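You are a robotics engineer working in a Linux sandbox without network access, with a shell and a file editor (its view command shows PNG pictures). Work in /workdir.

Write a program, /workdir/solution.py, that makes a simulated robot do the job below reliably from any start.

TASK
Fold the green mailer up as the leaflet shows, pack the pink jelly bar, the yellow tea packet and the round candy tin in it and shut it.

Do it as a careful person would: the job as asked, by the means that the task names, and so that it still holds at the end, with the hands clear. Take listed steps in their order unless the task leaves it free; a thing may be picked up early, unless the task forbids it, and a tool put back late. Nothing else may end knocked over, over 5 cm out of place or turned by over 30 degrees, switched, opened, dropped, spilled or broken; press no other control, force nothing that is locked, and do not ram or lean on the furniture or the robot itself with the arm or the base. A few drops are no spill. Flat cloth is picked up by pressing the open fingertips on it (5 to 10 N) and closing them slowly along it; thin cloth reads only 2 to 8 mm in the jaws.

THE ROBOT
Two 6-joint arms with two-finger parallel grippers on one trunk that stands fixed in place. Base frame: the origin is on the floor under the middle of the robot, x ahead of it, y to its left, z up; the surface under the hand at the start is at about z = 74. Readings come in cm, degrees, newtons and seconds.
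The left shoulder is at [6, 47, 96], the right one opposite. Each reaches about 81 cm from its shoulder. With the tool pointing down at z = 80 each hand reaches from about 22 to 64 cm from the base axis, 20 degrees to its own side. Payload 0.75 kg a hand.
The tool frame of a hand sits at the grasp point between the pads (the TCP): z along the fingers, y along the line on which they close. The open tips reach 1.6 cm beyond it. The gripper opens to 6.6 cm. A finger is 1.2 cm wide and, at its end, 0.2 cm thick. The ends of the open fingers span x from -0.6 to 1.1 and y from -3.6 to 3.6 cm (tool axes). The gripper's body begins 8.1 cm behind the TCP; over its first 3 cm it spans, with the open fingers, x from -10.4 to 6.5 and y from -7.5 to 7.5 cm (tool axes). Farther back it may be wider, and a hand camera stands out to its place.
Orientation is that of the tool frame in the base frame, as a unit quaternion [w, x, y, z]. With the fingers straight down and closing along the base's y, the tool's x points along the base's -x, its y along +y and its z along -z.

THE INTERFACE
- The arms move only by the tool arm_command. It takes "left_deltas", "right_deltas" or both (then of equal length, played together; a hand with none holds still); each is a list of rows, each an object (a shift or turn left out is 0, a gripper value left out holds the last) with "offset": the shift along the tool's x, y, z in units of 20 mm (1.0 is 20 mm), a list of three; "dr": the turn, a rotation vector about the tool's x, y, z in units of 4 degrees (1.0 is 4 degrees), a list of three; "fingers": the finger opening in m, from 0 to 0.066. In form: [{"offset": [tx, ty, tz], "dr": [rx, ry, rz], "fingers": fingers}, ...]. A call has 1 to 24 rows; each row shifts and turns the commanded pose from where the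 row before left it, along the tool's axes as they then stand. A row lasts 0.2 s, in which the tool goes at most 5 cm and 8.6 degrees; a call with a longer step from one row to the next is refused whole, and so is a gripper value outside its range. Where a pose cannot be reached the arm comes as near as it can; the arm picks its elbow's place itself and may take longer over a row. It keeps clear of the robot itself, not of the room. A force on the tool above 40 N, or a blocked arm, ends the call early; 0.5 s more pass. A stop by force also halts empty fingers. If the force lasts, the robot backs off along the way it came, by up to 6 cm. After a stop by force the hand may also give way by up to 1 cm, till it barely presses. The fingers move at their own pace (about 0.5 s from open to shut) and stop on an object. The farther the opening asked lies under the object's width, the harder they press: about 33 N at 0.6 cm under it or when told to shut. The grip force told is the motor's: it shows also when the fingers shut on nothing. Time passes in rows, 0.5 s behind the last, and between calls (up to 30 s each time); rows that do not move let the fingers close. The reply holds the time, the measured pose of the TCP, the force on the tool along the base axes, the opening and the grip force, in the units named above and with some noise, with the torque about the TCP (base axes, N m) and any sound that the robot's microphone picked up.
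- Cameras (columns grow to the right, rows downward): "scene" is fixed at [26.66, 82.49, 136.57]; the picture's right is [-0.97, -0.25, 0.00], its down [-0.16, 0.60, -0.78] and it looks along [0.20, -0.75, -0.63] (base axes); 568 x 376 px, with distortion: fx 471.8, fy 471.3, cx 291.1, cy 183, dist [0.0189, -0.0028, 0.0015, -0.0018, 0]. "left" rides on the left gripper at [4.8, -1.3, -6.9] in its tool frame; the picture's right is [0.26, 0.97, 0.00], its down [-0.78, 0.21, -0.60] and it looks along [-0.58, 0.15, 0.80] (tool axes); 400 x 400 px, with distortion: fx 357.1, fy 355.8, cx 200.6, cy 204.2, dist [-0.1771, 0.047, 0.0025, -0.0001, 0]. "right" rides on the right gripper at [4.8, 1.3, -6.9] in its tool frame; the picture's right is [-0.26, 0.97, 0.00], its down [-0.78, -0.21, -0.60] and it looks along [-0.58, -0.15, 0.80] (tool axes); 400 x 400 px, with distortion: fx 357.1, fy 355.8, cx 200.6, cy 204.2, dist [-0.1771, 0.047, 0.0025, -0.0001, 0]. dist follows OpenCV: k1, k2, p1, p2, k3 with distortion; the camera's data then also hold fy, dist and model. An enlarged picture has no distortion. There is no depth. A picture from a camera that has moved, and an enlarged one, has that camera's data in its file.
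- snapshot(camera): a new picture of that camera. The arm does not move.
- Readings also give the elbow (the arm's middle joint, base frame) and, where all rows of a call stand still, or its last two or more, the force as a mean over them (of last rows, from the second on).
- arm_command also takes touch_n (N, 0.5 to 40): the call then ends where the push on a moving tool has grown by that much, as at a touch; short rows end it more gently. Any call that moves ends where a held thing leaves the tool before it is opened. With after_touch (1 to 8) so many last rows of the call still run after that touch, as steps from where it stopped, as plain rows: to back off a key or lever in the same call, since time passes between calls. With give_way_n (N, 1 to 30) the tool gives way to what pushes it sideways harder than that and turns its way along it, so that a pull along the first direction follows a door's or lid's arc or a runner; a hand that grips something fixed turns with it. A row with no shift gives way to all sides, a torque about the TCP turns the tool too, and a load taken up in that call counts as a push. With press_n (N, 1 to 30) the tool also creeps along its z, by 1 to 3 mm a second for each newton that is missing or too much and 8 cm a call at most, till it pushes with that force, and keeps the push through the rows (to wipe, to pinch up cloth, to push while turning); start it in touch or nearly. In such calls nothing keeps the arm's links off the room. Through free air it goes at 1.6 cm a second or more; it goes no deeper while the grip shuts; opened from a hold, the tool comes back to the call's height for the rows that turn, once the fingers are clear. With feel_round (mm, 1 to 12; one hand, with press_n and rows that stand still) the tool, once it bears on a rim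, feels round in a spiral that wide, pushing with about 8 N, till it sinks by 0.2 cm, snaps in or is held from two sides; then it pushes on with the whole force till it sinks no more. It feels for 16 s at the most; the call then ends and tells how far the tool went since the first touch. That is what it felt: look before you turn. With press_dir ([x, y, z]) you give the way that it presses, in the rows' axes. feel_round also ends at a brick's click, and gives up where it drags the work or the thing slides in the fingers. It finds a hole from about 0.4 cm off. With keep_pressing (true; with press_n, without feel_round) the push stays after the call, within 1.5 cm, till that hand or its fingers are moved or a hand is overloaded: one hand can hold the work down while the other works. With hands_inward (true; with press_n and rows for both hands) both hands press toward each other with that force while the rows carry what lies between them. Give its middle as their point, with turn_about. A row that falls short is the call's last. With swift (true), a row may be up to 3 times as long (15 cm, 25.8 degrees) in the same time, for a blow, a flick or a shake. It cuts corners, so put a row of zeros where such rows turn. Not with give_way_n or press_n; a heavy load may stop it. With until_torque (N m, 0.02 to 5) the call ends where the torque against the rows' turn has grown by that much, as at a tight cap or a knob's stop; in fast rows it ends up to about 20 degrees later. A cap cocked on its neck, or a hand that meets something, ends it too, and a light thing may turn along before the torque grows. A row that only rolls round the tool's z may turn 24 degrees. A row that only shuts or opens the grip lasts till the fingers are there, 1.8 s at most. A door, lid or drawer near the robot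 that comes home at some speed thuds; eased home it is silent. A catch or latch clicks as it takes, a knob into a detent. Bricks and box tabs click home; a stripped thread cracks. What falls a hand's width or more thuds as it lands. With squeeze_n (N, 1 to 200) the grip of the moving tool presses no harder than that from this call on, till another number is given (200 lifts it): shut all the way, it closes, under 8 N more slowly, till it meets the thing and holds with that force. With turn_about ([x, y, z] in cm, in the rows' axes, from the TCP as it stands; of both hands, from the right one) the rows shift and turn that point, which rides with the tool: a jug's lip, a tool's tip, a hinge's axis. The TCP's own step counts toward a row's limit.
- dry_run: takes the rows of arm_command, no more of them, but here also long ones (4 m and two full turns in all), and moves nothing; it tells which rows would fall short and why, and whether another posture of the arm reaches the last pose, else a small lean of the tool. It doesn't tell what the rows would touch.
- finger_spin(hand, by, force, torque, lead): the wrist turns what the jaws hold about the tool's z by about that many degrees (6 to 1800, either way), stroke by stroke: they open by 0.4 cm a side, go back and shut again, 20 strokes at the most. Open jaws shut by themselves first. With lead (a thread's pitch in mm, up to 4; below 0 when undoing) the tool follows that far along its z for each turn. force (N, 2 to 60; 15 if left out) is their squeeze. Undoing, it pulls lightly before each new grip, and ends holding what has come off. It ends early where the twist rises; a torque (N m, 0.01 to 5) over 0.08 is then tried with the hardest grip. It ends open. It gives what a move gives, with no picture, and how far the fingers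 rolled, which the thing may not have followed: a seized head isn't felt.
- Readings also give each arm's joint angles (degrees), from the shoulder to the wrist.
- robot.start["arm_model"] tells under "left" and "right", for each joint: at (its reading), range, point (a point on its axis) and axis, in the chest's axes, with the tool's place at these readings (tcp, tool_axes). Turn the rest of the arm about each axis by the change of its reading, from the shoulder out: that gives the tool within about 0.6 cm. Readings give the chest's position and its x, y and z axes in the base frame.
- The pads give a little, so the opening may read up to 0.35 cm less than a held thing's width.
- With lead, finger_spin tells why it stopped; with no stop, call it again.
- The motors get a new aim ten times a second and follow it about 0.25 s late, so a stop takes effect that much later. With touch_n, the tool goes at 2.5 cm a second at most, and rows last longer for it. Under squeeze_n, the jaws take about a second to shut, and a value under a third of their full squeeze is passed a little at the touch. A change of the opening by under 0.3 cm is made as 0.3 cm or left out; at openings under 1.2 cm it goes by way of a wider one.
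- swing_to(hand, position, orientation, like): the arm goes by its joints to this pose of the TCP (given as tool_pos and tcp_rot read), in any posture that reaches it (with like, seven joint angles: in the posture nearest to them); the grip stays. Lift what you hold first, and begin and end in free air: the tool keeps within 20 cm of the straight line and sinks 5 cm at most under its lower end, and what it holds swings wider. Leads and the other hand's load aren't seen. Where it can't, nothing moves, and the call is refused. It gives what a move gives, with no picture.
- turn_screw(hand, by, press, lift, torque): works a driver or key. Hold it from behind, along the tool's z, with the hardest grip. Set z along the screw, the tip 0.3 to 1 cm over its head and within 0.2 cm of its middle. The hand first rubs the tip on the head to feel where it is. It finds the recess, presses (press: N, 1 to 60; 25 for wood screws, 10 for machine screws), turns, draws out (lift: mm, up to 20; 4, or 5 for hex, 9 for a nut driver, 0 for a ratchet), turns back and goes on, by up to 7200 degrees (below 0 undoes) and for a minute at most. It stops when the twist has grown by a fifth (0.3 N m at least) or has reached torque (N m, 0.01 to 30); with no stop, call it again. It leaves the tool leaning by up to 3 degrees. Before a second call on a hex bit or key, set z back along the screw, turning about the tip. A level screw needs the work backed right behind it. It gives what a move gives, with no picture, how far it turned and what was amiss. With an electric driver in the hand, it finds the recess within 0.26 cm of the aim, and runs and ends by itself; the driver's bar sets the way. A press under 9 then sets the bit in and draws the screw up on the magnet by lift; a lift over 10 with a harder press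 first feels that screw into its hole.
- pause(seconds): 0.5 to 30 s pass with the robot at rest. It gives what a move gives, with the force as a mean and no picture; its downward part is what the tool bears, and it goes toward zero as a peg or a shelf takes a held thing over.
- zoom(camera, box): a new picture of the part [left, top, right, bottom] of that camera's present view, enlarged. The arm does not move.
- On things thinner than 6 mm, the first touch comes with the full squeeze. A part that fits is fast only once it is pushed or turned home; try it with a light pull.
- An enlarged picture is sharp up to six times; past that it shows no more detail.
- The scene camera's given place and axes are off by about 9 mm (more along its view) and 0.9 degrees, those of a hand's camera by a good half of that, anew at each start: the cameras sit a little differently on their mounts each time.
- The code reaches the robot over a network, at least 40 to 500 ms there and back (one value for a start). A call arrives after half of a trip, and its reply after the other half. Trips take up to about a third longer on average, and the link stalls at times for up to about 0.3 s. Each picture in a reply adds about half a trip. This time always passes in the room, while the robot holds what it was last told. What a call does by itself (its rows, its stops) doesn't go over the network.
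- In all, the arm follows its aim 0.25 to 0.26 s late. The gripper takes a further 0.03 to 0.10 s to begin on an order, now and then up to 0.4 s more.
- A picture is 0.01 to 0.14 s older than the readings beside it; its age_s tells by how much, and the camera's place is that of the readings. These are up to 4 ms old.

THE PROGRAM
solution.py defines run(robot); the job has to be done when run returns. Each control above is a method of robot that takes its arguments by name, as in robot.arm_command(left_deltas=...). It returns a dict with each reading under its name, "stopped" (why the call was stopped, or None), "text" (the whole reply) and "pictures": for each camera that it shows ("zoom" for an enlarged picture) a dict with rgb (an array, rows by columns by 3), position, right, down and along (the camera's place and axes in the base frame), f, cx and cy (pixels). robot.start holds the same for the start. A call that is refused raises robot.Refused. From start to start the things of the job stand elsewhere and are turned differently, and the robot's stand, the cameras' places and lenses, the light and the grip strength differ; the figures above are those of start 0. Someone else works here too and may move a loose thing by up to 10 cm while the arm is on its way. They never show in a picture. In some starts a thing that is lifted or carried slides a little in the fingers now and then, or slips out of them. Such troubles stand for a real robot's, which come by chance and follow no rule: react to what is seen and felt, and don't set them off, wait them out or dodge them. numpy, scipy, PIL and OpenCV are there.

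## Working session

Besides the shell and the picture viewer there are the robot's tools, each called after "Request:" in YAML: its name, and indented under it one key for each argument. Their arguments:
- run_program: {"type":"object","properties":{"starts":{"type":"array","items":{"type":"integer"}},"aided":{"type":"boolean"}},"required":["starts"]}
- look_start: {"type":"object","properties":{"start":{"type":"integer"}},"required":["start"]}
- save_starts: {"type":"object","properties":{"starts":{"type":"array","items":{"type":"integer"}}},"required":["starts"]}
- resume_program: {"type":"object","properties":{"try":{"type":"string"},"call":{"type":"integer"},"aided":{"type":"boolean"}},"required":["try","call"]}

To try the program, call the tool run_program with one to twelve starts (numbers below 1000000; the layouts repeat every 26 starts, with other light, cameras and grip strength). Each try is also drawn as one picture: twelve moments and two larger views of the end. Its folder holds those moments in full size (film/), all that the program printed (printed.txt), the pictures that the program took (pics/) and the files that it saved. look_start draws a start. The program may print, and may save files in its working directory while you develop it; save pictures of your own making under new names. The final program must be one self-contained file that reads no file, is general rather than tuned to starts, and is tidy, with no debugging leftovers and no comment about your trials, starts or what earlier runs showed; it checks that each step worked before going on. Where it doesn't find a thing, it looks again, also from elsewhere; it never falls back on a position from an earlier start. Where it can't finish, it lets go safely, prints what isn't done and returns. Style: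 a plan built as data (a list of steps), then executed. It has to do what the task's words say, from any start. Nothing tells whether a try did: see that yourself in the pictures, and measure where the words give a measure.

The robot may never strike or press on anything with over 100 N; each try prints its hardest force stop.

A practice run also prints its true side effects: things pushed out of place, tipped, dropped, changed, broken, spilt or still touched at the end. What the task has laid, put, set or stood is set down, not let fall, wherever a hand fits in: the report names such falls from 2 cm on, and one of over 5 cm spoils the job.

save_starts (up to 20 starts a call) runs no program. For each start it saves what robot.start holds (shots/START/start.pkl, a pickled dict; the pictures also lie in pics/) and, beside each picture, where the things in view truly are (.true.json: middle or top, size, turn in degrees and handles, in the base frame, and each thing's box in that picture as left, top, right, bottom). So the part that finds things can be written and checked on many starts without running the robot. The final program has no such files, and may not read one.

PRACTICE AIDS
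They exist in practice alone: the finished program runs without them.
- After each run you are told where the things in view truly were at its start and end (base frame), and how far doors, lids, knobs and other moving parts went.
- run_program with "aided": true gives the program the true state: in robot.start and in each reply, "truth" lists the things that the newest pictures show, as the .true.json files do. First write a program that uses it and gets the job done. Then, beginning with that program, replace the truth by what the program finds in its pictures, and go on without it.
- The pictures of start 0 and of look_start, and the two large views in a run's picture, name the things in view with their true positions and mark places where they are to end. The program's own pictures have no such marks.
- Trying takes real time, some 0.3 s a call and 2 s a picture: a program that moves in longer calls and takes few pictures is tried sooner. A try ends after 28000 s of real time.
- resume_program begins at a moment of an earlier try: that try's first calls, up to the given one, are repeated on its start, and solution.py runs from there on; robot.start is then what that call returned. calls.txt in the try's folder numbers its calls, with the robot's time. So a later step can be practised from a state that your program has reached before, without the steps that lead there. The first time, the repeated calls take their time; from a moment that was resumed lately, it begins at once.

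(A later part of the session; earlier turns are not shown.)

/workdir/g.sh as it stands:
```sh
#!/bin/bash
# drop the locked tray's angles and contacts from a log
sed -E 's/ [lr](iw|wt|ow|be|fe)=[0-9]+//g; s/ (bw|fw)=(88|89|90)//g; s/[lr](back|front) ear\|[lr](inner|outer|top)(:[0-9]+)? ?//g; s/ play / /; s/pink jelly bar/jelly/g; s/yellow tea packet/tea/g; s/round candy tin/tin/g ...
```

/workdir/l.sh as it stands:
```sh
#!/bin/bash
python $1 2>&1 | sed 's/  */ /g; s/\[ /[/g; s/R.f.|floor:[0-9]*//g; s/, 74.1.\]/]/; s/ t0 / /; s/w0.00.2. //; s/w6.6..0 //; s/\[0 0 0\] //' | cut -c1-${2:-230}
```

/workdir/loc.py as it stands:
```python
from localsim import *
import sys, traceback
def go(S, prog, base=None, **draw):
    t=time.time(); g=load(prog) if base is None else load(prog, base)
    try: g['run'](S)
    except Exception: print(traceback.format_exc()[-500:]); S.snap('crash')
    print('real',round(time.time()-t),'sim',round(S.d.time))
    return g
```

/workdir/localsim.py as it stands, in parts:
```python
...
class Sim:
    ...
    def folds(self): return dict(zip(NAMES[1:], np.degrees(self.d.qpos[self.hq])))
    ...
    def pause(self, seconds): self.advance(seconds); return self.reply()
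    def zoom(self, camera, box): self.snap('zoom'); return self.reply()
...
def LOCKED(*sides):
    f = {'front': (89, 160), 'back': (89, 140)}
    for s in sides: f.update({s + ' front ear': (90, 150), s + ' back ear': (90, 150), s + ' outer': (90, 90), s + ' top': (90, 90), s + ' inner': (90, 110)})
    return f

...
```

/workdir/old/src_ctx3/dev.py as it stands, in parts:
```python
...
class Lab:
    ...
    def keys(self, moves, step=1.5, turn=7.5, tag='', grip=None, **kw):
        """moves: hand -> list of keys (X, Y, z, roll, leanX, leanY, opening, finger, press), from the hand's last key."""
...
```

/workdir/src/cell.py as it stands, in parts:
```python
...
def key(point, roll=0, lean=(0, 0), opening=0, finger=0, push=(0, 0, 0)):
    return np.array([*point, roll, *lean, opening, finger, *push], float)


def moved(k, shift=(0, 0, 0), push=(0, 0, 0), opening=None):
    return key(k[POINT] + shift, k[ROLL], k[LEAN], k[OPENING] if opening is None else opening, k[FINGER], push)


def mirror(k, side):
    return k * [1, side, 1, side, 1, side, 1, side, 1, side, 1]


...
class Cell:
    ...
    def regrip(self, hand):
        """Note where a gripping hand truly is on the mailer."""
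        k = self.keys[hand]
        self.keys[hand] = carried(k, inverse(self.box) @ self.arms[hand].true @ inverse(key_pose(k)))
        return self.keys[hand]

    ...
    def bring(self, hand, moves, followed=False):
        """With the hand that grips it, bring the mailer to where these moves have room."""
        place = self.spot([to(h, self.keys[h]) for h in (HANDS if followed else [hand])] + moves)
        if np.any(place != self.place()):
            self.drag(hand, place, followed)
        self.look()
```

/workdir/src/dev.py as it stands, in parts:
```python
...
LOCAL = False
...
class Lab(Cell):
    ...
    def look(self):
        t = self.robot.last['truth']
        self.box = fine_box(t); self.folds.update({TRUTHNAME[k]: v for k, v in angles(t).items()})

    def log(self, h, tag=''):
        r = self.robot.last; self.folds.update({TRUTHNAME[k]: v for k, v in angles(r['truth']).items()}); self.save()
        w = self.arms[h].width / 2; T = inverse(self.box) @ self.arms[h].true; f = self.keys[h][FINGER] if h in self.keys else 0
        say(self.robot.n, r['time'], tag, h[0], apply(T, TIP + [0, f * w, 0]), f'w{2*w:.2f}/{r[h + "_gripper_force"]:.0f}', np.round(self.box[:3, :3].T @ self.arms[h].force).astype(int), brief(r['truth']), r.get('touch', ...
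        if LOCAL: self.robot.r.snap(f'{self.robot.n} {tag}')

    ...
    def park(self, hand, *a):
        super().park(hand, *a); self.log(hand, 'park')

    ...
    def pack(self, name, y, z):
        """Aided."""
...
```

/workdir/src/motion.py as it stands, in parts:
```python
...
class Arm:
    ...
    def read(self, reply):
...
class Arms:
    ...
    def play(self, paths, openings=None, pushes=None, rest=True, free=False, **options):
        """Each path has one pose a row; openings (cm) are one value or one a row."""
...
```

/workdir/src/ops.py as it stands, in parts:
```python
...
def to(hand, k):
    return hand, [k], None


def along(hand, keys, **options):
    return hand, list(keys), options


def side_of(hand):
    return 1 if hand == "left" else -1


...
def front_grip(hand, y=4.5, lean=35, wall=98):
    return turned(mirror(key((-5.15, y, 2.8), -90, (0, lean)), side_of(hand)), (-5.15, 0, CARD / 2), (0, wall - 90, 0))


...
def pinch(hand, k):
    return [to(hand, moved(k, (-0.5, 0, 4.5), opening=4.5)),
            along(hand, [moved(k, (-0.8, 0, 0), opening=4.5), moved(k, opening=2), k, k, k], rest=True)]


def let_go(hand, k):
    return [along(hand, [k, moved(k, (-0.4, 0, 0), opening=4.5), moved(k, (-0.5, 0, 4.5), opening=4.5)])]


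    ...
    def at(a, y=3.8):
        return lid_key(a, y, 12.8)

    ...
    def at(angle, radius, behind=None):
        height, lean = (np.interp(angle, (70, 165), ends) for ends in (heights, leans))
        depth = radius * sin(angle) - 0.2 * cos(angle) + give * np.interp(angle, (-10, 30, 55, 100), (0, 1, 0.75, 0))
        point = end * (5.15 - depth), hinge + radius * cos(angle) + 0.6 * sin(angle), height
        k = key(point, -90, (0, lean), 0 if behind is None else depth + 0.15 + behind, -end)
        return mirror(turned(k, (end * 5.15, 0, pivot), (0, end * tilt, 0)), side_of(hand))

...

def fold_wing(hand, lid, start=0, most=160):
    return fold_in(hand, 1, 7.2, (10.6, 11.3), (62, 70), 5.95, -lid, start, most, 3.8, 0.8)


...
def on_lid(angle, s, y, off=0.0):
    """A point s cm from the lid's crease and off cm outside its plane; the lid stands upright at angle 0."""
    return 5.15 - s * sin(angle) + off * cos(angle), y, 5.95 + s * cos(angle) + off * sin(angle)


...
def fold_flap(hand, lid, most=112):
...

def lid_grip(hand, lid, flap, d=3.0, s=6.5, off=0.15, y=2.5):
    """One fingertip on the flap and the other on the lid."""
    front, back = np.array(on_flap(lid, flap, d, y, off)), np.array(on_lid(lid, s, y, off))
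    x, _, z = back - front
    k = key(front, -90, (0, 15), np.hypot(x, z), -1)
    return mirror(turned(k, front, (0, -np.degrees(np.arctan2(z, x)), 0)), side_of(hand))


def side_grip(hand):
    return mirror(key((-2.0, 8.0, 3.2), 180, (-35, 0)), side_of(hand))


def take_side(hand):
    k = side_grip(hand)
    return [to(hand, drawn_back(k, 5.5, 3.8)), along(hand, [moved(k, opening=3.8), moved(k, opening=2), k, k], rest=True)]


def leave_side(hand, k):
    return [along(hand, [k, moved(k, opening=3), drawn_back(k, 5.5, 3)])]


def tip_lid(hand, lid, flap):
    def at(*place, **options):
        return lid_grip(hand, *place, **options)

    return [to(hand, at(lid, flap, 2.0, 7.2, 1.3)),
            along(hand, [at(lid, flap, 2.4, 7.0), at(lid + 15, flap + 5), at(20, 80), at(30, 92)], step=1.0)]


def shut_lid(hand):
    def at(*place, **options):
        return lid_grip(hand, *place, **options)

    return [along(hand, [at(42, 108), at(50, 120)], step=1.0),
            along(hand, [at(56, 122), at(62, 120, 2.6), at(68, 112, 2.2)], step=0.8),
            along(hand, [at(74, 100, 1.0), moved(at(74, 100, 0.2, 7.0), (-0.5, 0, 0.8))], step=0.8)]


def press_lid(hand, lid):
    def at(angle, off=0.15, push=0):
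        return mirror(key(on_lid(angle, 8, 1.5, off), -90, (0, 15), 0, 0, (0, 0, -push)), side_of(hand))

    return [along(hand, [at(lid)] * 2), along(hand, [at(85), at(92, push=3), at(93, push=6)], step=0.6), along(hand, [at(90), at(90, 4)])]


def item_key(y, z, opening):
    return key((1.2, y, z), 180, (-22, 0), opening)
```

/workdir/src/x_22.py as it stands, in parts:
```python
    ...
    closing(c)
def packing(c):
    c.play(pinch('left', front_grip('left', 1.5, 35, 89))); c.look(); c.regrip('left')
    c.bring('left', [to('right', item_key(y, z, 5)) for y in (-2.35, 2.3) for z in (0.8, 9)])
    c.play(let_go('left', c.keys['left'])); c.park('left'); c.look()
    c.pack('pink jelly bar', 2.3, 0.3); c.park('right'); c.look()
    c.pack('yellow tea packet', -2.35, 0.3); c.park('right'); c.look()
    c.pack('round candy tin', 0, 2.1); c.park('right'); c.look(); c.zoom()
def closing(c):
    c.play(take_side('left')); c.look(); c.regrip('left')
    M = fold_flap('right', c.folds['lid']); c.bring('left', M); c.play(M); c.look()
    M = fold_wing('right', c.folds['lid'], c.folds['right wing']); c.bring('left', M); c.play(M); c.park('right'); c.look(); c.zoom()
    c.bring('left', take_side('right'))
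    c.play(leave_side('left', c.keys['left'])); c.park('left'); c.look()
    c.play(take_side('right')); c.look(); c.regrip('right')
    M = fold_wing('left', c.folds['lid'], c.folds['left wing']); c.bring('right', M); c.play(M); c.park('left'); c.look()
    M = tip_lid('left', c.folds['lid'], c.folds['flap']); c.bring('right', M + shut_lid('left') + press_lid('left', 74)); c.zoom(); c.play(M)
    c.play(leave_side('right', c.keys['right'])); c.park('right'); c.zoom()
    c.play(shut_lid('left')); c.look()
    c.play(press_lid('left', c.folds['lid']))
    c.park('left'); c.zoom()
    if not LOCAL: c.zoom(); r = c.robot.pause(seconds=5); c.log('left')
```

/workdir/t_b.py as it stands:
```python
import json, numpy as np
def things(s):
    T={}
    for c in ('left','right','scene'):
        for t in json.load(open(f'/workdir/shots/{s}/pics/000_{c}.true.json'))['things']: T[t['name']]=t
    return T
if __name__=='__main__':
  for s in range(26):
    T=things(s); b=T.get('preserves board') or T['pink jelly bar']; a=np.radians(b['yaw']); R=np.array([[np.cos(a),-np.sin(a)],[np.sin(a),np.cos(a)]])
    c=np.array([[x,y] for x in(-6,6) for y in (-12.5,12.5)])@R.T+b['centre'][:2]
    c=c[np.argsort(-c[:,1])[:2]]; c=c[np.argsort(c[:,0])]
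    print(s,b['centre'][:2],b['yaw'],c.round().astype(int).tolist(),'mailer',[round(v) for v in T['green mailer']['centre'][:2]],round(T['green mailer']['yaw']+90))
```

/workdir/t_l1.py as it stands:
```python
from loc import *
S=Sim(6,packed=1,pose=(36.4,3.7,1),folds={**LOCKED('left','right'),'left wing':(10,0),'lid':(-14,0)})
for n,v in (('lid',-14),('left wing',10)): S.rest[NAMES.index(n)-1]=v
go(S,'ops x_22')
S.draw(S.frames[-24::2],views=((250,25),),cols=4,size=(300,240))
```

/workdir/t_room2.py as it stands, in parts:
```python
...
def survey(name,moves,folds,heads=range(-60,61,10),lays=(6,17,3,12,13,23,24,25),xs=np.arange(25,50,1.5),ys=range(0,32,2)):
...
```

```bash
cd /workdir && python - <<'EOF'
s=open('/workdir/src/x_22.py').read()
a,b=s.split('def closing')
b=b.replace("'left","'TMP").replace("'right","'left").replace("'TMP","'right")
a=a.replace("for z in (0.8, 9)])","for z in (0.8, 9)] + take_side('right'))")
open('/workdir/src/x_22.py','w').write(a+'def closing'+b)
EOF
sed -i 's/pose=(36.4,3.7,1)/pose=(36.4,3.7,30)/' t_l1.py; ./l.sh t_l1.py 500 | ./g.sh | cut -c1-200 | sed 's/ :[0-9]//g'
```

```text
4 12.3 to r [-5.16 -8. 7.7 ] w3.80/0 [37.08, 4.16] -63.6 llw=10 l=-13 
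5 18.0 r [-1.43 -7.71 4.02] w0.98/2 [1 0 2] [37.06, 4.27] -64.2 llw=10 l=-13 R.f0|router:2 6 R.f1|rinner:2 
spot [37. 4.5 20. ] {}
6 20.2 dragged r [-1.57 -7.88 4.03] w0.98/2 [1 0 1] [36.91, 4.56] -69.6 llw=10 l=-13 R.f0|router:2 R.f1|rinner:2 
8 27.6 to l [8.04 9.52 18.21] w5.00/0 [36.91, 4.57] -69.6 llw=10 l=-13 R.f0|router:2 R.f1|rinner:2 
9 33.2 l [8.07 4.19 18.25] w0.36/2 [4 0 -1] [36.92, 4.57] -69.6 llw=10 l=-13 L.f1|flap:5 R.f0|router:2 R.f1|rinner:2 
10 37.3 l [4.54 4.15 15.16] w0.38/2 [-2 0 4] [36.96, 4.56] -69.8 f=110 llw=-6 l=-10 L.f0|lwing:1 L.f1|flap:5 R.f0|router:2 R.f1|rinner:2 
11 42.1 l [5.5 9.49 17.57] w3.00/0 [36.97, 4.57] -69.8 f=56 llw=6 l=-13 L.f0|flap:40 L.f0|lwing:1 L.f1|flap:41 R.f0|router:2 R.f1|rinner:2 
spot [36.97 4.57 20.21] {}
12 47.7 to l [8.35 12. 9.95] [36.97, 4.58] -69.8 f=56 llw=6 l=-13 R.f0|router:2 R.f1|rinner:2 
13 50.3 l [2.95 9.21 11.17] [1 2 0] [36.99, 4.57] -69.9 f=56 llw=60 l=-6 L.f0|lwing:4 L.f1|lwing:2 R.f0|router:2 R.f1|rinner:2 
14 52.7 l [3.77 6.12 11.19] w3.30/0 [0 2 0] [37.16, 4.51, 74.21] -70.9 f=56 llw=112 l=-14 L.f0|lwing:2 L.f1|lwing:4 R.f0|router:2 R.f1|rinner:2 
15 54.6 l [5.57 5.11 10.99] w1.35/3 [1 3 0] [37.44, 4.39, 74.26] -71.8 f=56 llw=149 l=-12 L.f0|lid:4 L.f1|lwing:4 R.f0|router:2 R.f1|rinner:2 
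16 56.6 l [1.38 10.55 11.7 ] w6.26/0 [37.25, 4.39] -70.5 f=56 llw=81 l=-13 L.f0|lid:3 L.f1|lwing:3 R.f0|router:2 R.f1|rinner:2 
18 63.2 park l [2.85 45.96 20.23] [37.23, 4.4] -70.5 f=56 llw=81 l=-13 R.f0|router:2 R.f1|rinner:2 
spot [44. 4.5 0. ] {}
20 66.2 dragged r [-1.59 -7.81 4.03] w0.98/2 [1 0 1] [43.9, 4.65] -89.4 f=56 llw=81 l=-13 R.f0|router:2 R.f1|rinner:2 
21 69.7 r [-4.79 -8.19 8.47] w3.00/0 [43.8, 4.86] -88.1 f=56 llw=81 l=-13 R.f0|router:36 R.f1|rinner:34 
23 77.5 park r [-16.48 -34.5 24.23] [44.29, 4.9] -90.2 f=56 llw=81 l=-13 
25 85.1 to l [-5.15 8. 7.7 ] w3.80/0 [44.77, 4.92] -92.3 f=56 llw=81 l=-13 
26 90.8 l [-1.3 7.56 4.29] w1.02/2 [1 1 2] [44.85, 4.45] -92.2 f=56 fw=87 llw=81 l=-13 L.f0|front:47 L.f0|linner:2 L.f1|louter:4 
spot [44. 4.5 -5. ] {}
27 92.8 dragged l [-2.06 8.08 4.3 ] w1.02/2 [1 1 2] [44.18, 4.65] -94.4 f=56 fw=87 llw=81 l=-13 L.f0|front:4 L.f0|linner:1 L.f1|louter:3 
28 98.0 to r [8.83 -11.7 9.85] [44.18, 4.64] -94.5 f=56 fw=87 llw=81 l=-13 L.f0|linner:1 L.f1|louter:3 
29 100.8 r [3.15 -9.41 11.12] [1 -2 0] [44.17, 4.63] -94.6 f=56 fw=87 llw=81 l=-6 rlw=55 L.f0|linner:2 L.f1|louter:3 R.f0|rwing:3 R.f1|rwing:2 
30 103.2 r [3.94 -6.24 11.22] w3.30/0 [0 -2 0] [44.29, 4.7, 74.2] -93.8 f=56 fw=87 llw=81 l=-14 rlw=113 L.f0|linner:2 L.f1|louter:3 R.f0|rwing:4 R.f1|rwing:2 
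31 105.1 r [5.68 -5.28 11.12] w1.34/2 [0 -4 0] [44.5, 4.82, 74.28] -92.6 f=56 fw=87 llw=81 l=-13 rlw=147 L.f0|linner:1 L.f1|louter:3 R.f0|rwing:6 R.f1|lid:5 
32 107.1 r [1.43 -10.59 11.59] w6.26/0 [44.21, 4.67] -94.5 f=56 fw=87 llw=81 l=-13 rlw=80 L.f0|linner:1 L.f1|louter:3 R.f0|rwing:3 R.f1|lid:3 
33 112.5 park r [-13.98 -32.52 24.23] [44.21, 4.66] -94.5 f=56 fw=87 llw=81 l=-13 rlw=80 L.f0|linner:1 L.f1|louter:3 
spot [35. -1.5 -30. ] {}
34 116.1 dragged l [-2.14 8.02 4.3 ] w1.02/2 [1 1 2] [35.07, -1.43] -119.8 f=56 fw=87 llw=81 l=-13 rlw=80 L.f0|linner:2 L.f1|louter:3 
36 120.7 to r [6.97 -2.52 17.88] w5.34/0 [35.07, -1.44] -119.8 f=56 fw=87 llw=81 l=-13 rlw=80 L.f0|linner:1 L.f1|louter:3 
37 124.4 r [-2.16 -2.4 13.48] w4.65/1 [1 -2 4] [35.05, -1.45] -119.9 bw=91 f=93 fw=87 llw=85 l=26 rlw=84 L.f0|linner:2 L.f1|louter:3 R.f0|flap:2 R.f1|lid:4 linner|lwing:5 ltop|lwing:2 rinner|rwing:5 r
38 127.8 l [-5.39 7.9 8.72] w3.00/0 [35.04, -1.43] -119.8 bw=91 f=91 llw=86 l=27 rlw=86 1 L.f0|linner:30 L.f1|louter:34 R.f0|flap:2 R.f1|lid:3 linner|lwing:5 rinner|rwing:5 rtop|rwing:1 
40 136.2 park l [-36.35 40.75 20.23] [35.07, -1.43] -119.9 f=88 llw=86 l=28 rlw=86 R.f0|flap:2 R.f1|lid:2 
42 138.0 r [-3.27 -2.45 9.48] w3.45/0 [-1 0 1] [36.63, -2.58] -119.0 f=72 llw=88 l=61 rlw=88 R.f0|flap:3 R.f1|lid:3 
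43 139.7 r [-3.95 -2.45 7.59] w3.49/0 [1 0 1] [36.95, -2.8] -118.9 bw=91 f=56 llw=88 l=72 rlw=88 R.f0|flap:1 R.f1|lid:1 
44 141.5 r [-4.78 -2.39 9.41] w2.99/0 [1 0 1] [36.69, -2.67] -120.2 bw=91 f=56 llw=88 l=73 rlw=88 R.f1|lid:3 
45 142.9 r [-2.47 -1.39 8.67] [0 0 1] [37.33, -2.97] -120.4 f=56 llw=88 l=74 rlw=88 R.f0|flap R.f0|lid R.f1|lid:1 
46 144.9 r [-2.74 -1.38 6.03] [1 0 8] [37.44, -3.04] -120.5 bw=91 f=-28 llw=89 l=91 rlw=89 R.f0|lid:5 R.f1|lid:5 flap|front:7 
47 146.7 r [-2.75 -1.4 10.06] [37.49, -3.07] -120.6 f=-21 llw=88 l=67 rlw=88 R.f0|lid:7 R.f1|lid:7 flap|front:11 
48 150.4 park r [6.02 -28.11 24.23] [37.65, -3.23] -121.1 f=-21 llw=88 l=46 rlw=88 R.f1|flap R.f1|lid 
real 34 sim 150
```

```bash
cd /workdir && python - <<'EOF'
s=open('/workdir/src/ops.py').read()
s=s.replace("key((-2.0, 8.0, 3.2), 180, (-35, 0))","key((-0.8, 8.0, 4.0), 180, (-38, 0))")
s=s.replace("off=0.15, y=2.5):","off=0.15, y=0.5):")
s=s.replace("k = key(front, -90, (0, 15), np.hypot(x, z), -1)","k = key(front, -90, (0, 20), np.hypot(x, z), -1)")
s=s.replace('''def shut_lid(hand):''','''def back_up(hand):
    k = mirror(key((5.45, 0, 3.6), -90, (28, 48)), side_of(hand))
    return [to(hand, moved(k, (1.8, 0, 0))), along(hand, [k], step=0.6, rest=True)]


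def shut_lid(hand):''')
s=s.replace("return mirror(key(on_lid(angle, 8, 1.5, off), -90, (0, 15), 0, 0, (0, 0, -push)), side_of(hand))","return mirror(key(on_lid(angle, 8, 0.5, off), -90, (0, 20), 0, 0, (0, 0, -push)), side_of(hand))")
s=s.replace("def fold_wing(hand, lid, start=0, most=160):","def fold_wing(hand, lid, start=0, most=163):")
open('/workdir/src/ops.py','w').write(s)
s=open('/workdir/src/x_22.py').read()
s=s.replace("M + shut_lid('right') +","M + back_up('left') + shut_lid('right') +").replace("c.park('left'); c.zoom()\n    c.play(shut_lid","c.play(back_up('left')); c.zoom()\n    c.play(shut_lid")
s=s.replace("    c.park('right'); c.zoom()\n    if not LOCAL","    c.park('right'); c.park('left'); c.zoom()\n    if not LOCAL")
open('/workdir/src/x_22.py','w').write(s)
EOF
./l.sh t_l1.py 500 | ./g.sh | cut -c1-200 | sed 's/ :[0-9]//g; s/[LR].f.|[lr]\(outer\|inner\):[0-3] *//g' | tail -n +15
```

```text
18 63.4 park l [2.82 45.96 20.23] [37.37, 4.31] -70.8 f=56 llw=82 l=-13 
spot [43. 4.5 0. ] {}
20 66.4 dragged r [-1.1 -7.81 4. ] w0.99/2 [42.88, 4.68] -89.4 f=56 llw=82 l=-13 
21 69.9 r [-4.44 -8.14 8.34] w3.00/0 [42.81, 4.78] -88.4 f=56 llw=82 l=-13 2 3 rinner|router:3 
23 77.7 park r [-15.49 -34.52 24.23] [43.3, 4.81] -90.5 f=56 llw=82 l=-13 
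25 85.5 to l [-4.19 8. 8.33] w3.80/0 [43.79, 4.83] -92.5 f=56 llw=82 l=-13 
26 91.2 l [-0.65 7.92 4.19] w1.00/2 [0 1 1] [43.89, 4.71] -92.7 f=56 llw=82 l=-13 L.f0|front:8 
spot [44. 4.5 -5. ] {}
27 93.2 dragged l [-1.56 8.05 4.19] w1.00/2 [0 1 1] [44.03, 4.6] -94.8 f=56 llw=82 l=-13 
28 98.4 to r [8.83 -11.7 9.85] [44.04, 4.6] -94.8 f=56 llw=82 l=-13 L.f0|front 
29 101.2 r [3.12 -9.39 11.13] [1 -2 0] [44.03, 4.6] -94.8 f=56 llw=82 l=-7 rlw=56 L.f0|front R.f0|rwing:2 R.f1|rwing:5 
30 103.6 r [3.92 -6.23 11.22] w3.30/0 [0 -2 0] [44.17, 4.67] -94.1 f=56 llw=82 l=-15 rlw=112 R.f0|rwing:4 R.f1|rwing:2 
31 105.5 r [5.83 -5.21 11.08] w1.21/3 [0 -4 0] [44.38, 4.8, 74.28] -92.8 f=56 llw=82 l=-14 rlw=151 L.f0|front R.f0|rwing:4 R.f1|lid:3 
32 107.5 r [1.43 -10.59 11.59] w6.26/0 [44.17, 4.74] -94.3 f=56 llw=82 l=-13 rlw=82 L.f0|front R.f0|rwing:3 R.f1|lid:3 
33 112.9 park r [-13.63 -32.54 24.23] [44.17, 4.73] -94.4 f=56 llw=82 l=-13 rlw=82 L.f0|front 
spot [31. 10.5 -35. ] {'left-reach': 0.2, 'left-body': 0.4, 'right-reach': 0.8, 'right-body': 2.1}
34 117.1 dragged l [-1.54 8.04 4.19] w1.00/2 [0 1 1] [31.08, 10.55] -124.8 f=56 llw=82 l=-13 rlw=82 
36 121.5 to r [6.97 -0.51 17.89] w5.34/0 [31.08, 10.55] -124.8 f=56 llw=82 l=-13 rlw=82 L.f0|front 
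37 125.2 r [-2.19 -0.3 13.71] w4.64/1 [1 0 3] [31.07, 10.55] -124.9 bw=91 f=90 llw=84 l=26 rlw=83 L.f0|front R.f0|flap:4 R.f1|lid:4 linner|lwing:5 ltop|lwing:2 rinner|rwing
Traceback (most recent call last):
 File "/workdir/loc.py", line 5, in go
 try: g['run'](S)
 ~~~~~~~~^^^
 File "prog", line 1287, in run
 File "prog", line 1304, in closing
 File "prog", line 628, in play
 File "prog", line 990, in follow
 File "prog", line 613, in follow
 File "prog", line 420, in play
Trouble: the left hand would meet the robot

real 30 sim 125
```

```bash
cd /workdir && python - <<'EOF'
s=open('/workdir/src/ops.py').read()
s=s.replace("key((5.45, 0, 3.6), -90, (28, 48))","key((5.5, -1.0, 4.2), -90, (20, 52))")
s=s.replace("""    return [to(hand, at(lid, flap, 2.0, 7.2, 1.3)),
            along(hand, [at(lid, flap, 2.4, 7.0), at(lid + 15, flap + 5), at(20, 80), at(30, 92)], step=1.0)]""",
"""    return [to(hand, at(lid, flap, 3.0, 8.0, 1.3)),
            along(hand, [at(lid, flap, 3.2, 7.8), at(lid + 15, flap + 5, 3.2, 7.4), at(20, 80, 3.0, 7.0), at(30, 92)], step=1.0)]""")
open('/workdir/src/ops.py','w').write(s)
EOF
cat > t_r3.py <<'EOF'
from t_room2 import *
L={k:v[0] for k,v in LOCKED('left','right').items()}; L['lid']=-14
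F=pinch('left',front_grip('left',1.5,35,89)); Sg=take_side('right')
survey('pack',F+[to('right',item_key(y,z,5)) for y in (-2.35,2.3) for z in (0.8,9)],L)
survey('flap',F+fold_flap('right',-14),L)
survey('rwing',F+fold_wing('right',-14),L)
L.update({'flap':56,'right wing':88})
survey('swap',F+Sg,L)
survey('lwing',Sg+fold_wing('left',-14),L)
L.update({'left wing':88})
survey('tip',Sg+tip_lid('left',-14,56),L)
L.update({'lid':30})
survey('shut',Sg+tip_lid('left',-14,56)+back_up('right')+shut_lid('left')+press_lid('left',74),L)
survey('shut2',Sg+back_up('right')+shut_lid('left')+press_lid('left',74),L)
EOF
python t_r3.py
```

```text
pack 6:2.9[37,0,0] | 17:0.8[35,10,50][left-body,right-reach,right-roll] | 3:1.7[35,4,10] | 12:1.1[46,2,30][card-board,left-pitch,right-reach] | 13:0.8[35,10,50][left-body,right-reach,right-roll] | 23:0.8[35,10,50][left-body,right-reach,right-roll] | 24:0.8[35,10,50][edge,left-body,right-reach,right-roll] | 25:1.7[35,4,10]
flap 6:5.1[38,6,0] | 17:4.4[37,12,0] | 3:4.9[37,12,0] | 12:4.9[37,12,0] | 13:4.4[37,12,0] | 23:4.4[37,12,0] | 24:4.5[46,16,-60] | 25:4.9[43,12,-10]
rwing 6:7.1[40,14,-20] | 17:5.5[35,14,-20] | 3:5.5[35,10,-20] | 12:5.5[35,12,-20] | 13:5.5[35,14,-20] | 23:5.5[35,12,-20] | 24:5.5[40,14,-20] | 25:5.5[40,10,-20]
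swap 6:6.6[47,2,0] | 17:3.5[43,12,10] | 3:4.5[43,10,10] | 12:3.5[43,12,10] | 13:3.2[41,12,10] | 23:3.5[43,12,10] | 24:3.5[43,12,10] | 25:4.7[44,8,10]
lwing 6:6.9[44,6,20] | 17:3.6[40,14,20] | 3:4.9[40,12,30] | 12:3.6[41,14,30] | 13:4.5[38,14,30] | 23:4.5[38,14,30] | 24:4.3[38,14,30] | 25:5.3[43,10,20]
tip 6:5.1[40,12,40] | 17:3.6[32,18,50] | 3:5.0[37,14,40] | 12:3.6[32,18,50] | 13:4.4[35,14,40] | 23:4.6[35,14,40] | 24:4.1[38,14,30] | 25:4.7[38,12,40]
shut 6:-0.7[32,0,20][right-reach,right-body] | 17:-2.2[31,2,20][card-board,right-body] | 3:-0.7[32,0,20][right-reach,right-body] | 12:-2.2[31,2,20][card-board,right-body] | 13:-1.5[32,0,20][card-board] | 23:-1.5[32,0,20][card-board] | 24:-1.8[32,0,20][card-board,edge] | 25:-1.3[32,0,20][edge,right-body]
shut2 6:2.1[44,4,-30] | 17:0.4[43,8,-20][card-board] | 3:1.2[43,8,-20][right-reach,right-body] | 12:2.1[44,4,-30] | 13:0.3[40,8,-30][card-board,right-reach,right-body] | 23:0.3[40,8,-30][right-reach,right-body] | 24:1.2[43,8,-20][card-board,right-reach,right-body,right-board] | 25:1.5[44,6,-20]
```

```bash
cd /workdir && python - <<'EOF'
s=open('/workdir/src/ops.py').read()
old=s[s.index("def tip_lid"):s.index("def press_lid")]
new='''def tip_lid(hand, lid, flap, most=124):
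    def at(*place, **options):
        return lid_grip(hand, *place, **options)

    return [to(hand, at(lid, flap, 3.0, 8.0, 1.3)),
            along(hand, [at(lid, flap, 3.2, 7.8), at(lid + 14, flap + 8, 3.2, 7.4), at(14, 85, 3.2, 6.8)], step=1.0),
            along(hand, [at(20, 105, 3.2, 6.6), at(25, most, 3.2, 6.6), at(26, most, 3.2, 6.6)], step=1.0)]


def shut_lid(hand, most=124):
    def at(*place, **options):
        return lid_grip(hand, *place, **options)

    return [along(hand, [at(a, most, 3.2, 6.6) for a in (34, 42, 50)], step=1.0),
            along(hand, [at(58, most, 3.1, 6.6), at(64, most, 3.0, 6.4), at(69, most - 6, 2.4, 6.4)], step=0.8),
            along(hand, [at(73, 104, 1.2, 6.6), moved(at(76, 100, 0.0, 7.0), (-0.4, 0, 0.3))], step=0.8)]


'''
s=s.replace(old,new)
s=s.replace("return [along(hand, [at(lid)] * 2), along(hand, [at(85), at(92, push=3), at(93, push=6)], step=0.6), along(hand, [at(90), at(90, 4)])]","return [along(hand, [at(lid)] * 2), along(hand, [at(85), at(92, push=3), at(93, push=5)], step=0.6), along(hand, [at(90), at(90, 4)])]")
open('/workdir/src/ops.py','w').write(s)
s=open('/workdir/src/x_22.py').read()
s=s[:s.index('def packing')]+'''def packing(c):
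    c.play(pinch('left', front_grip('left', 1.5, 35, 89))); c.look(); c.regrip('left')
    c.bring('left', [to('right', item_key(y, z, 5)) for y in (-2.35, 2.3) for z in (0.8, 9)])
    c.play(let_go('left', c.keys['left'])); c.park('left'); c.look()
    c.pack('pink jelly bar', 2.3, 0.3); c.park('right'); c.look()
    c.pack('yellow tea packet', -2.35, 0.3); c.park('right'); c.look()
    c.pack('round candy tin', 0, 2.1); c.park('right'); c.look(); c.zoom()
def closing(c):
    c.play(pinch('left', front_grip('left', 1.5, 35, 89))); c.look(); c.regrip('left')
    M = fold_flap('right', c.folds['lid']); c.bring('left', M); c.play(M); c.look()
    M = fold_wing('right', c.folds['lid'], c.folds['right wing']); c.bring('left', M); c.play(M); c.park('right'); c.look(); c.zoom()
    c.bring('left', take_side('right'))
    c.play(let_go('left', c.keys['left'])); c.park('left'); c.look()
    c.play(take_side('right')); c.look(); c.regrip('right')
    M = fold_wing('left', c.folds['lid'], c.folds['left wing']); c.bring('right', M); c.play(M); c.park('left'); c.look()
    M = tip_lid('left', c.folds['lid'], c.folds['flap']); c.bring('right', M + shut_lid('left') + press_lid('left', 74)); c.zoom(); c.play(M)
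    c.play(leave_side('right', c.keys['right'])); c.park('right'); c.zoom()
    c.play(shut_lid('left')); c.look(); c.zoom()
    c.play(press_lid('left', c.folds['lid']))
    c.park('left'); c.zoom()
    if not LOCAL: c.zoom(); r = c.robot.pause(seconds=5); c.log('left')
'''
open('/workdir/src/x_22.py','w').write(s)
EOF
sed -i 's/pose=(36.4,3.7,30)/pose=(36.4,3.7,0)/' t_l1.py;./l.sh t_l1.py 500 | ./g.sh | cut -c1-200 | sed 's/ :[0-9]//g; s/[LR].f.|[lr]\(outer\|inner\):[0-3] *//g' | tail -n +12
```

```text
13 47.7 r [5.72 -5.14 11.03] w1.21/2 [0 -4 0] [36.96, 4.03] -90.7 f=56 llw=10 l=-13 rlw=154 L.f0|front:4 R.f0|rwing:8 R.f1|lid:6 
14 49.7 r [1.44 -10.58 11.61] w6.26/0 [36.94, 3.97] -91.5 f=56 llw=10 l=-13 rlw=84 L.f0|front:4 R.f0|rwing:3 R.f1|lid:3 
15 55.4 park r [-7.79 -30.83 24.24] [36.94, 3.96] -91.5 f=56 llw=10 l=-13 rlw=84 L.f0|front:4 
spot [42. 4.5 10. ] {}
17 58.2 dragged l [-5.36 1.27 2.81] w0.40/2 [4 0 0] [41.86, 4.44] -80.2 f=56 llw=10 l=-13 rlw=84 L.f0|front:4 
18 60.6 l [-5.72 1.28 7.31] w4.50/0 [41.99, 4.61] -79.3 f=56 llw=10 l=-13 rlw=84 9 9 
19 65.4 park l [-9.71 49.94 20.22] [42.33, 4.67] -80.8 f=56 llw=10 l=-13 rlw=84 
21 73.5 to r [-4.19 -8. 8.33] w3.80/0 [42.9, 4.77] -83.3 f=56 llw=10 l=-13 rlw=84 
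22 79.1 r [-0.74 -7.99 4.02] w1.00/2 [43.09, 4.72] -83.8 f=56 llw=10 l=-13 rlw=84 R.f1|front 
spot [43.09 4.72 6.17] {}
23 84.3 to l [7.98 12.16 10.05] [43.11, 4.72] -83.8 f=56 llw=10 l=-13 rlw=84 
24 86.7 l [2.96 9.32 10.99] [1 2 1] [43.14, 4.69] -83.9 f=56 llw=59 l=-6 rlw=84 L.f0|lwing:2 L.f1|lwing 
25 89.1 l [3.79 6.22 11.24] w3.30/0 [0 2 -1] [43.46, 4.48] -84.9 f=56 llw=107 l=-13 rlw=84 L.f0|lwing:2 L.f0|lid L.f1|lwing:4 
26 91.0 l [5.9 5.3 11.05] w1.22/3 [1 4 -1] [43.78, 4.19, 74.22] -86.1 f=56 llw=144 l=-11 rlw=84 L.f0|lid:5 L.f1|lwing:5 
27 93.0 l [1.4 10.59 11.57] w6.26/0 [43.65, 4.23] -85.2 f=56 llw=78 l=-13 rlw=84 L.f0|lid:4 L.f1|lwing:5 
28 98.2 park l [-14.5 45.8 20.22] [43.63, 4.26] -85.1 f=56 llw=78 l=-13 rlw=84 
spot [38. 7.5 30. ] {}
29 101.4 dragged r [-1.09 -8.15 4.02] w1.00/2 [38.13, 7.37] -60.4 f=56 llw=78 l=-13 rlw=84 
31 106.0 to l [6.2 0.52 18.67] w5.53/0 [38.13, 7.37] -60.4 f=56 llw=78 l=-13 rlw=84 
32 108.9 l [-0.44 0.48 15.4 ] w4.82/0 [0 1 2] [38.13, 7.37] -60.3 f=83 llw=78 l=14 rlw=84 L.f0|lid:1 L.f1|flap:2 
33 110.7 l [-1.05 0.3 12.63] w3.32/1 [-1 2 4] [38.14, 7.37] -60.3 f=118 llw=83 l=25 rlw=86 L.f0|lid:3 L.f1|flap:4 linner|lwing:6 ltop|lwing:2 
34 114.1 r [-4.47 -8.15 8.36] w3.00/0 [38.08, 7.28] -59.0 f=120 llw=83 l=24 rlw=85 L.f0|lid:3 L.f1|flap:3 2 3 linner|lwing:4 rinner|router:3 
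36 122.7 park r [-27.46 -27.37 24.23] [38.14, 7.28] -59.0 f=119 llw=83 l=24 rlw=85 L.f0|lid:3 L.f1|flap:3 linner|lwing 
38 124.8 l [-3.14 0.15 9.45] w3.35/3 [-1 -1 2] [38.36, 7.44] -59.1 f=117 llw=88 l=51 rlw=88 L.f0|lid:5 L.f1|flap:4 back|tea linner|lwing 
39 126.6 l [-3.85 0.29 7.38] w3.40/0 [0 0 1] [38.88, 7.86] -59.4 f=99 llw=88 l=70 rlw=88 L.f0|lid:5 L.f1|flap:5 back|tea:1 flap|front:2 
40 128.6 l [-4.68 0.34 8.83] w3.01/0 [1 0 2] [38.38, 7.66] -58.3 f=99 llw=88 l=74 rlw=88 L.f0|lid:2 L.f1|flap flap|front:3 
42 130.0 l [-2.52 0.44 8.37] [0 0 1] [39.01, 8.05] -59.0 f=97 llw=88 l=77 rlw=88 L.f0|lid:2 L.f1|flap:1 L.f1|lid:1 flap|front:3 
43 132.0 l [-2.87 0.63 5.79] [0 3 9] [39.07, 8.09] -59.0 f=85 llw=89 l=93 rlw=89 L.f0|lid:4 L.f1|lid:12 flap|floor:8 flap|front:4 
44 133.7 l [-2.86 0.49 9.95] [39.2, 8.13] -59.2 f=94 llw=88 l=83 rlw=88 L.f0|lid:4 L.f1|lid:5 flap|floor:8 flap|front:2 
45 138.9 park l [10.82 45.43 20.22] [39.7, 8.32] -60.2 f=96 llw=88 l=79 rlw=88 flap|front:1 
real 37 sim 139
```

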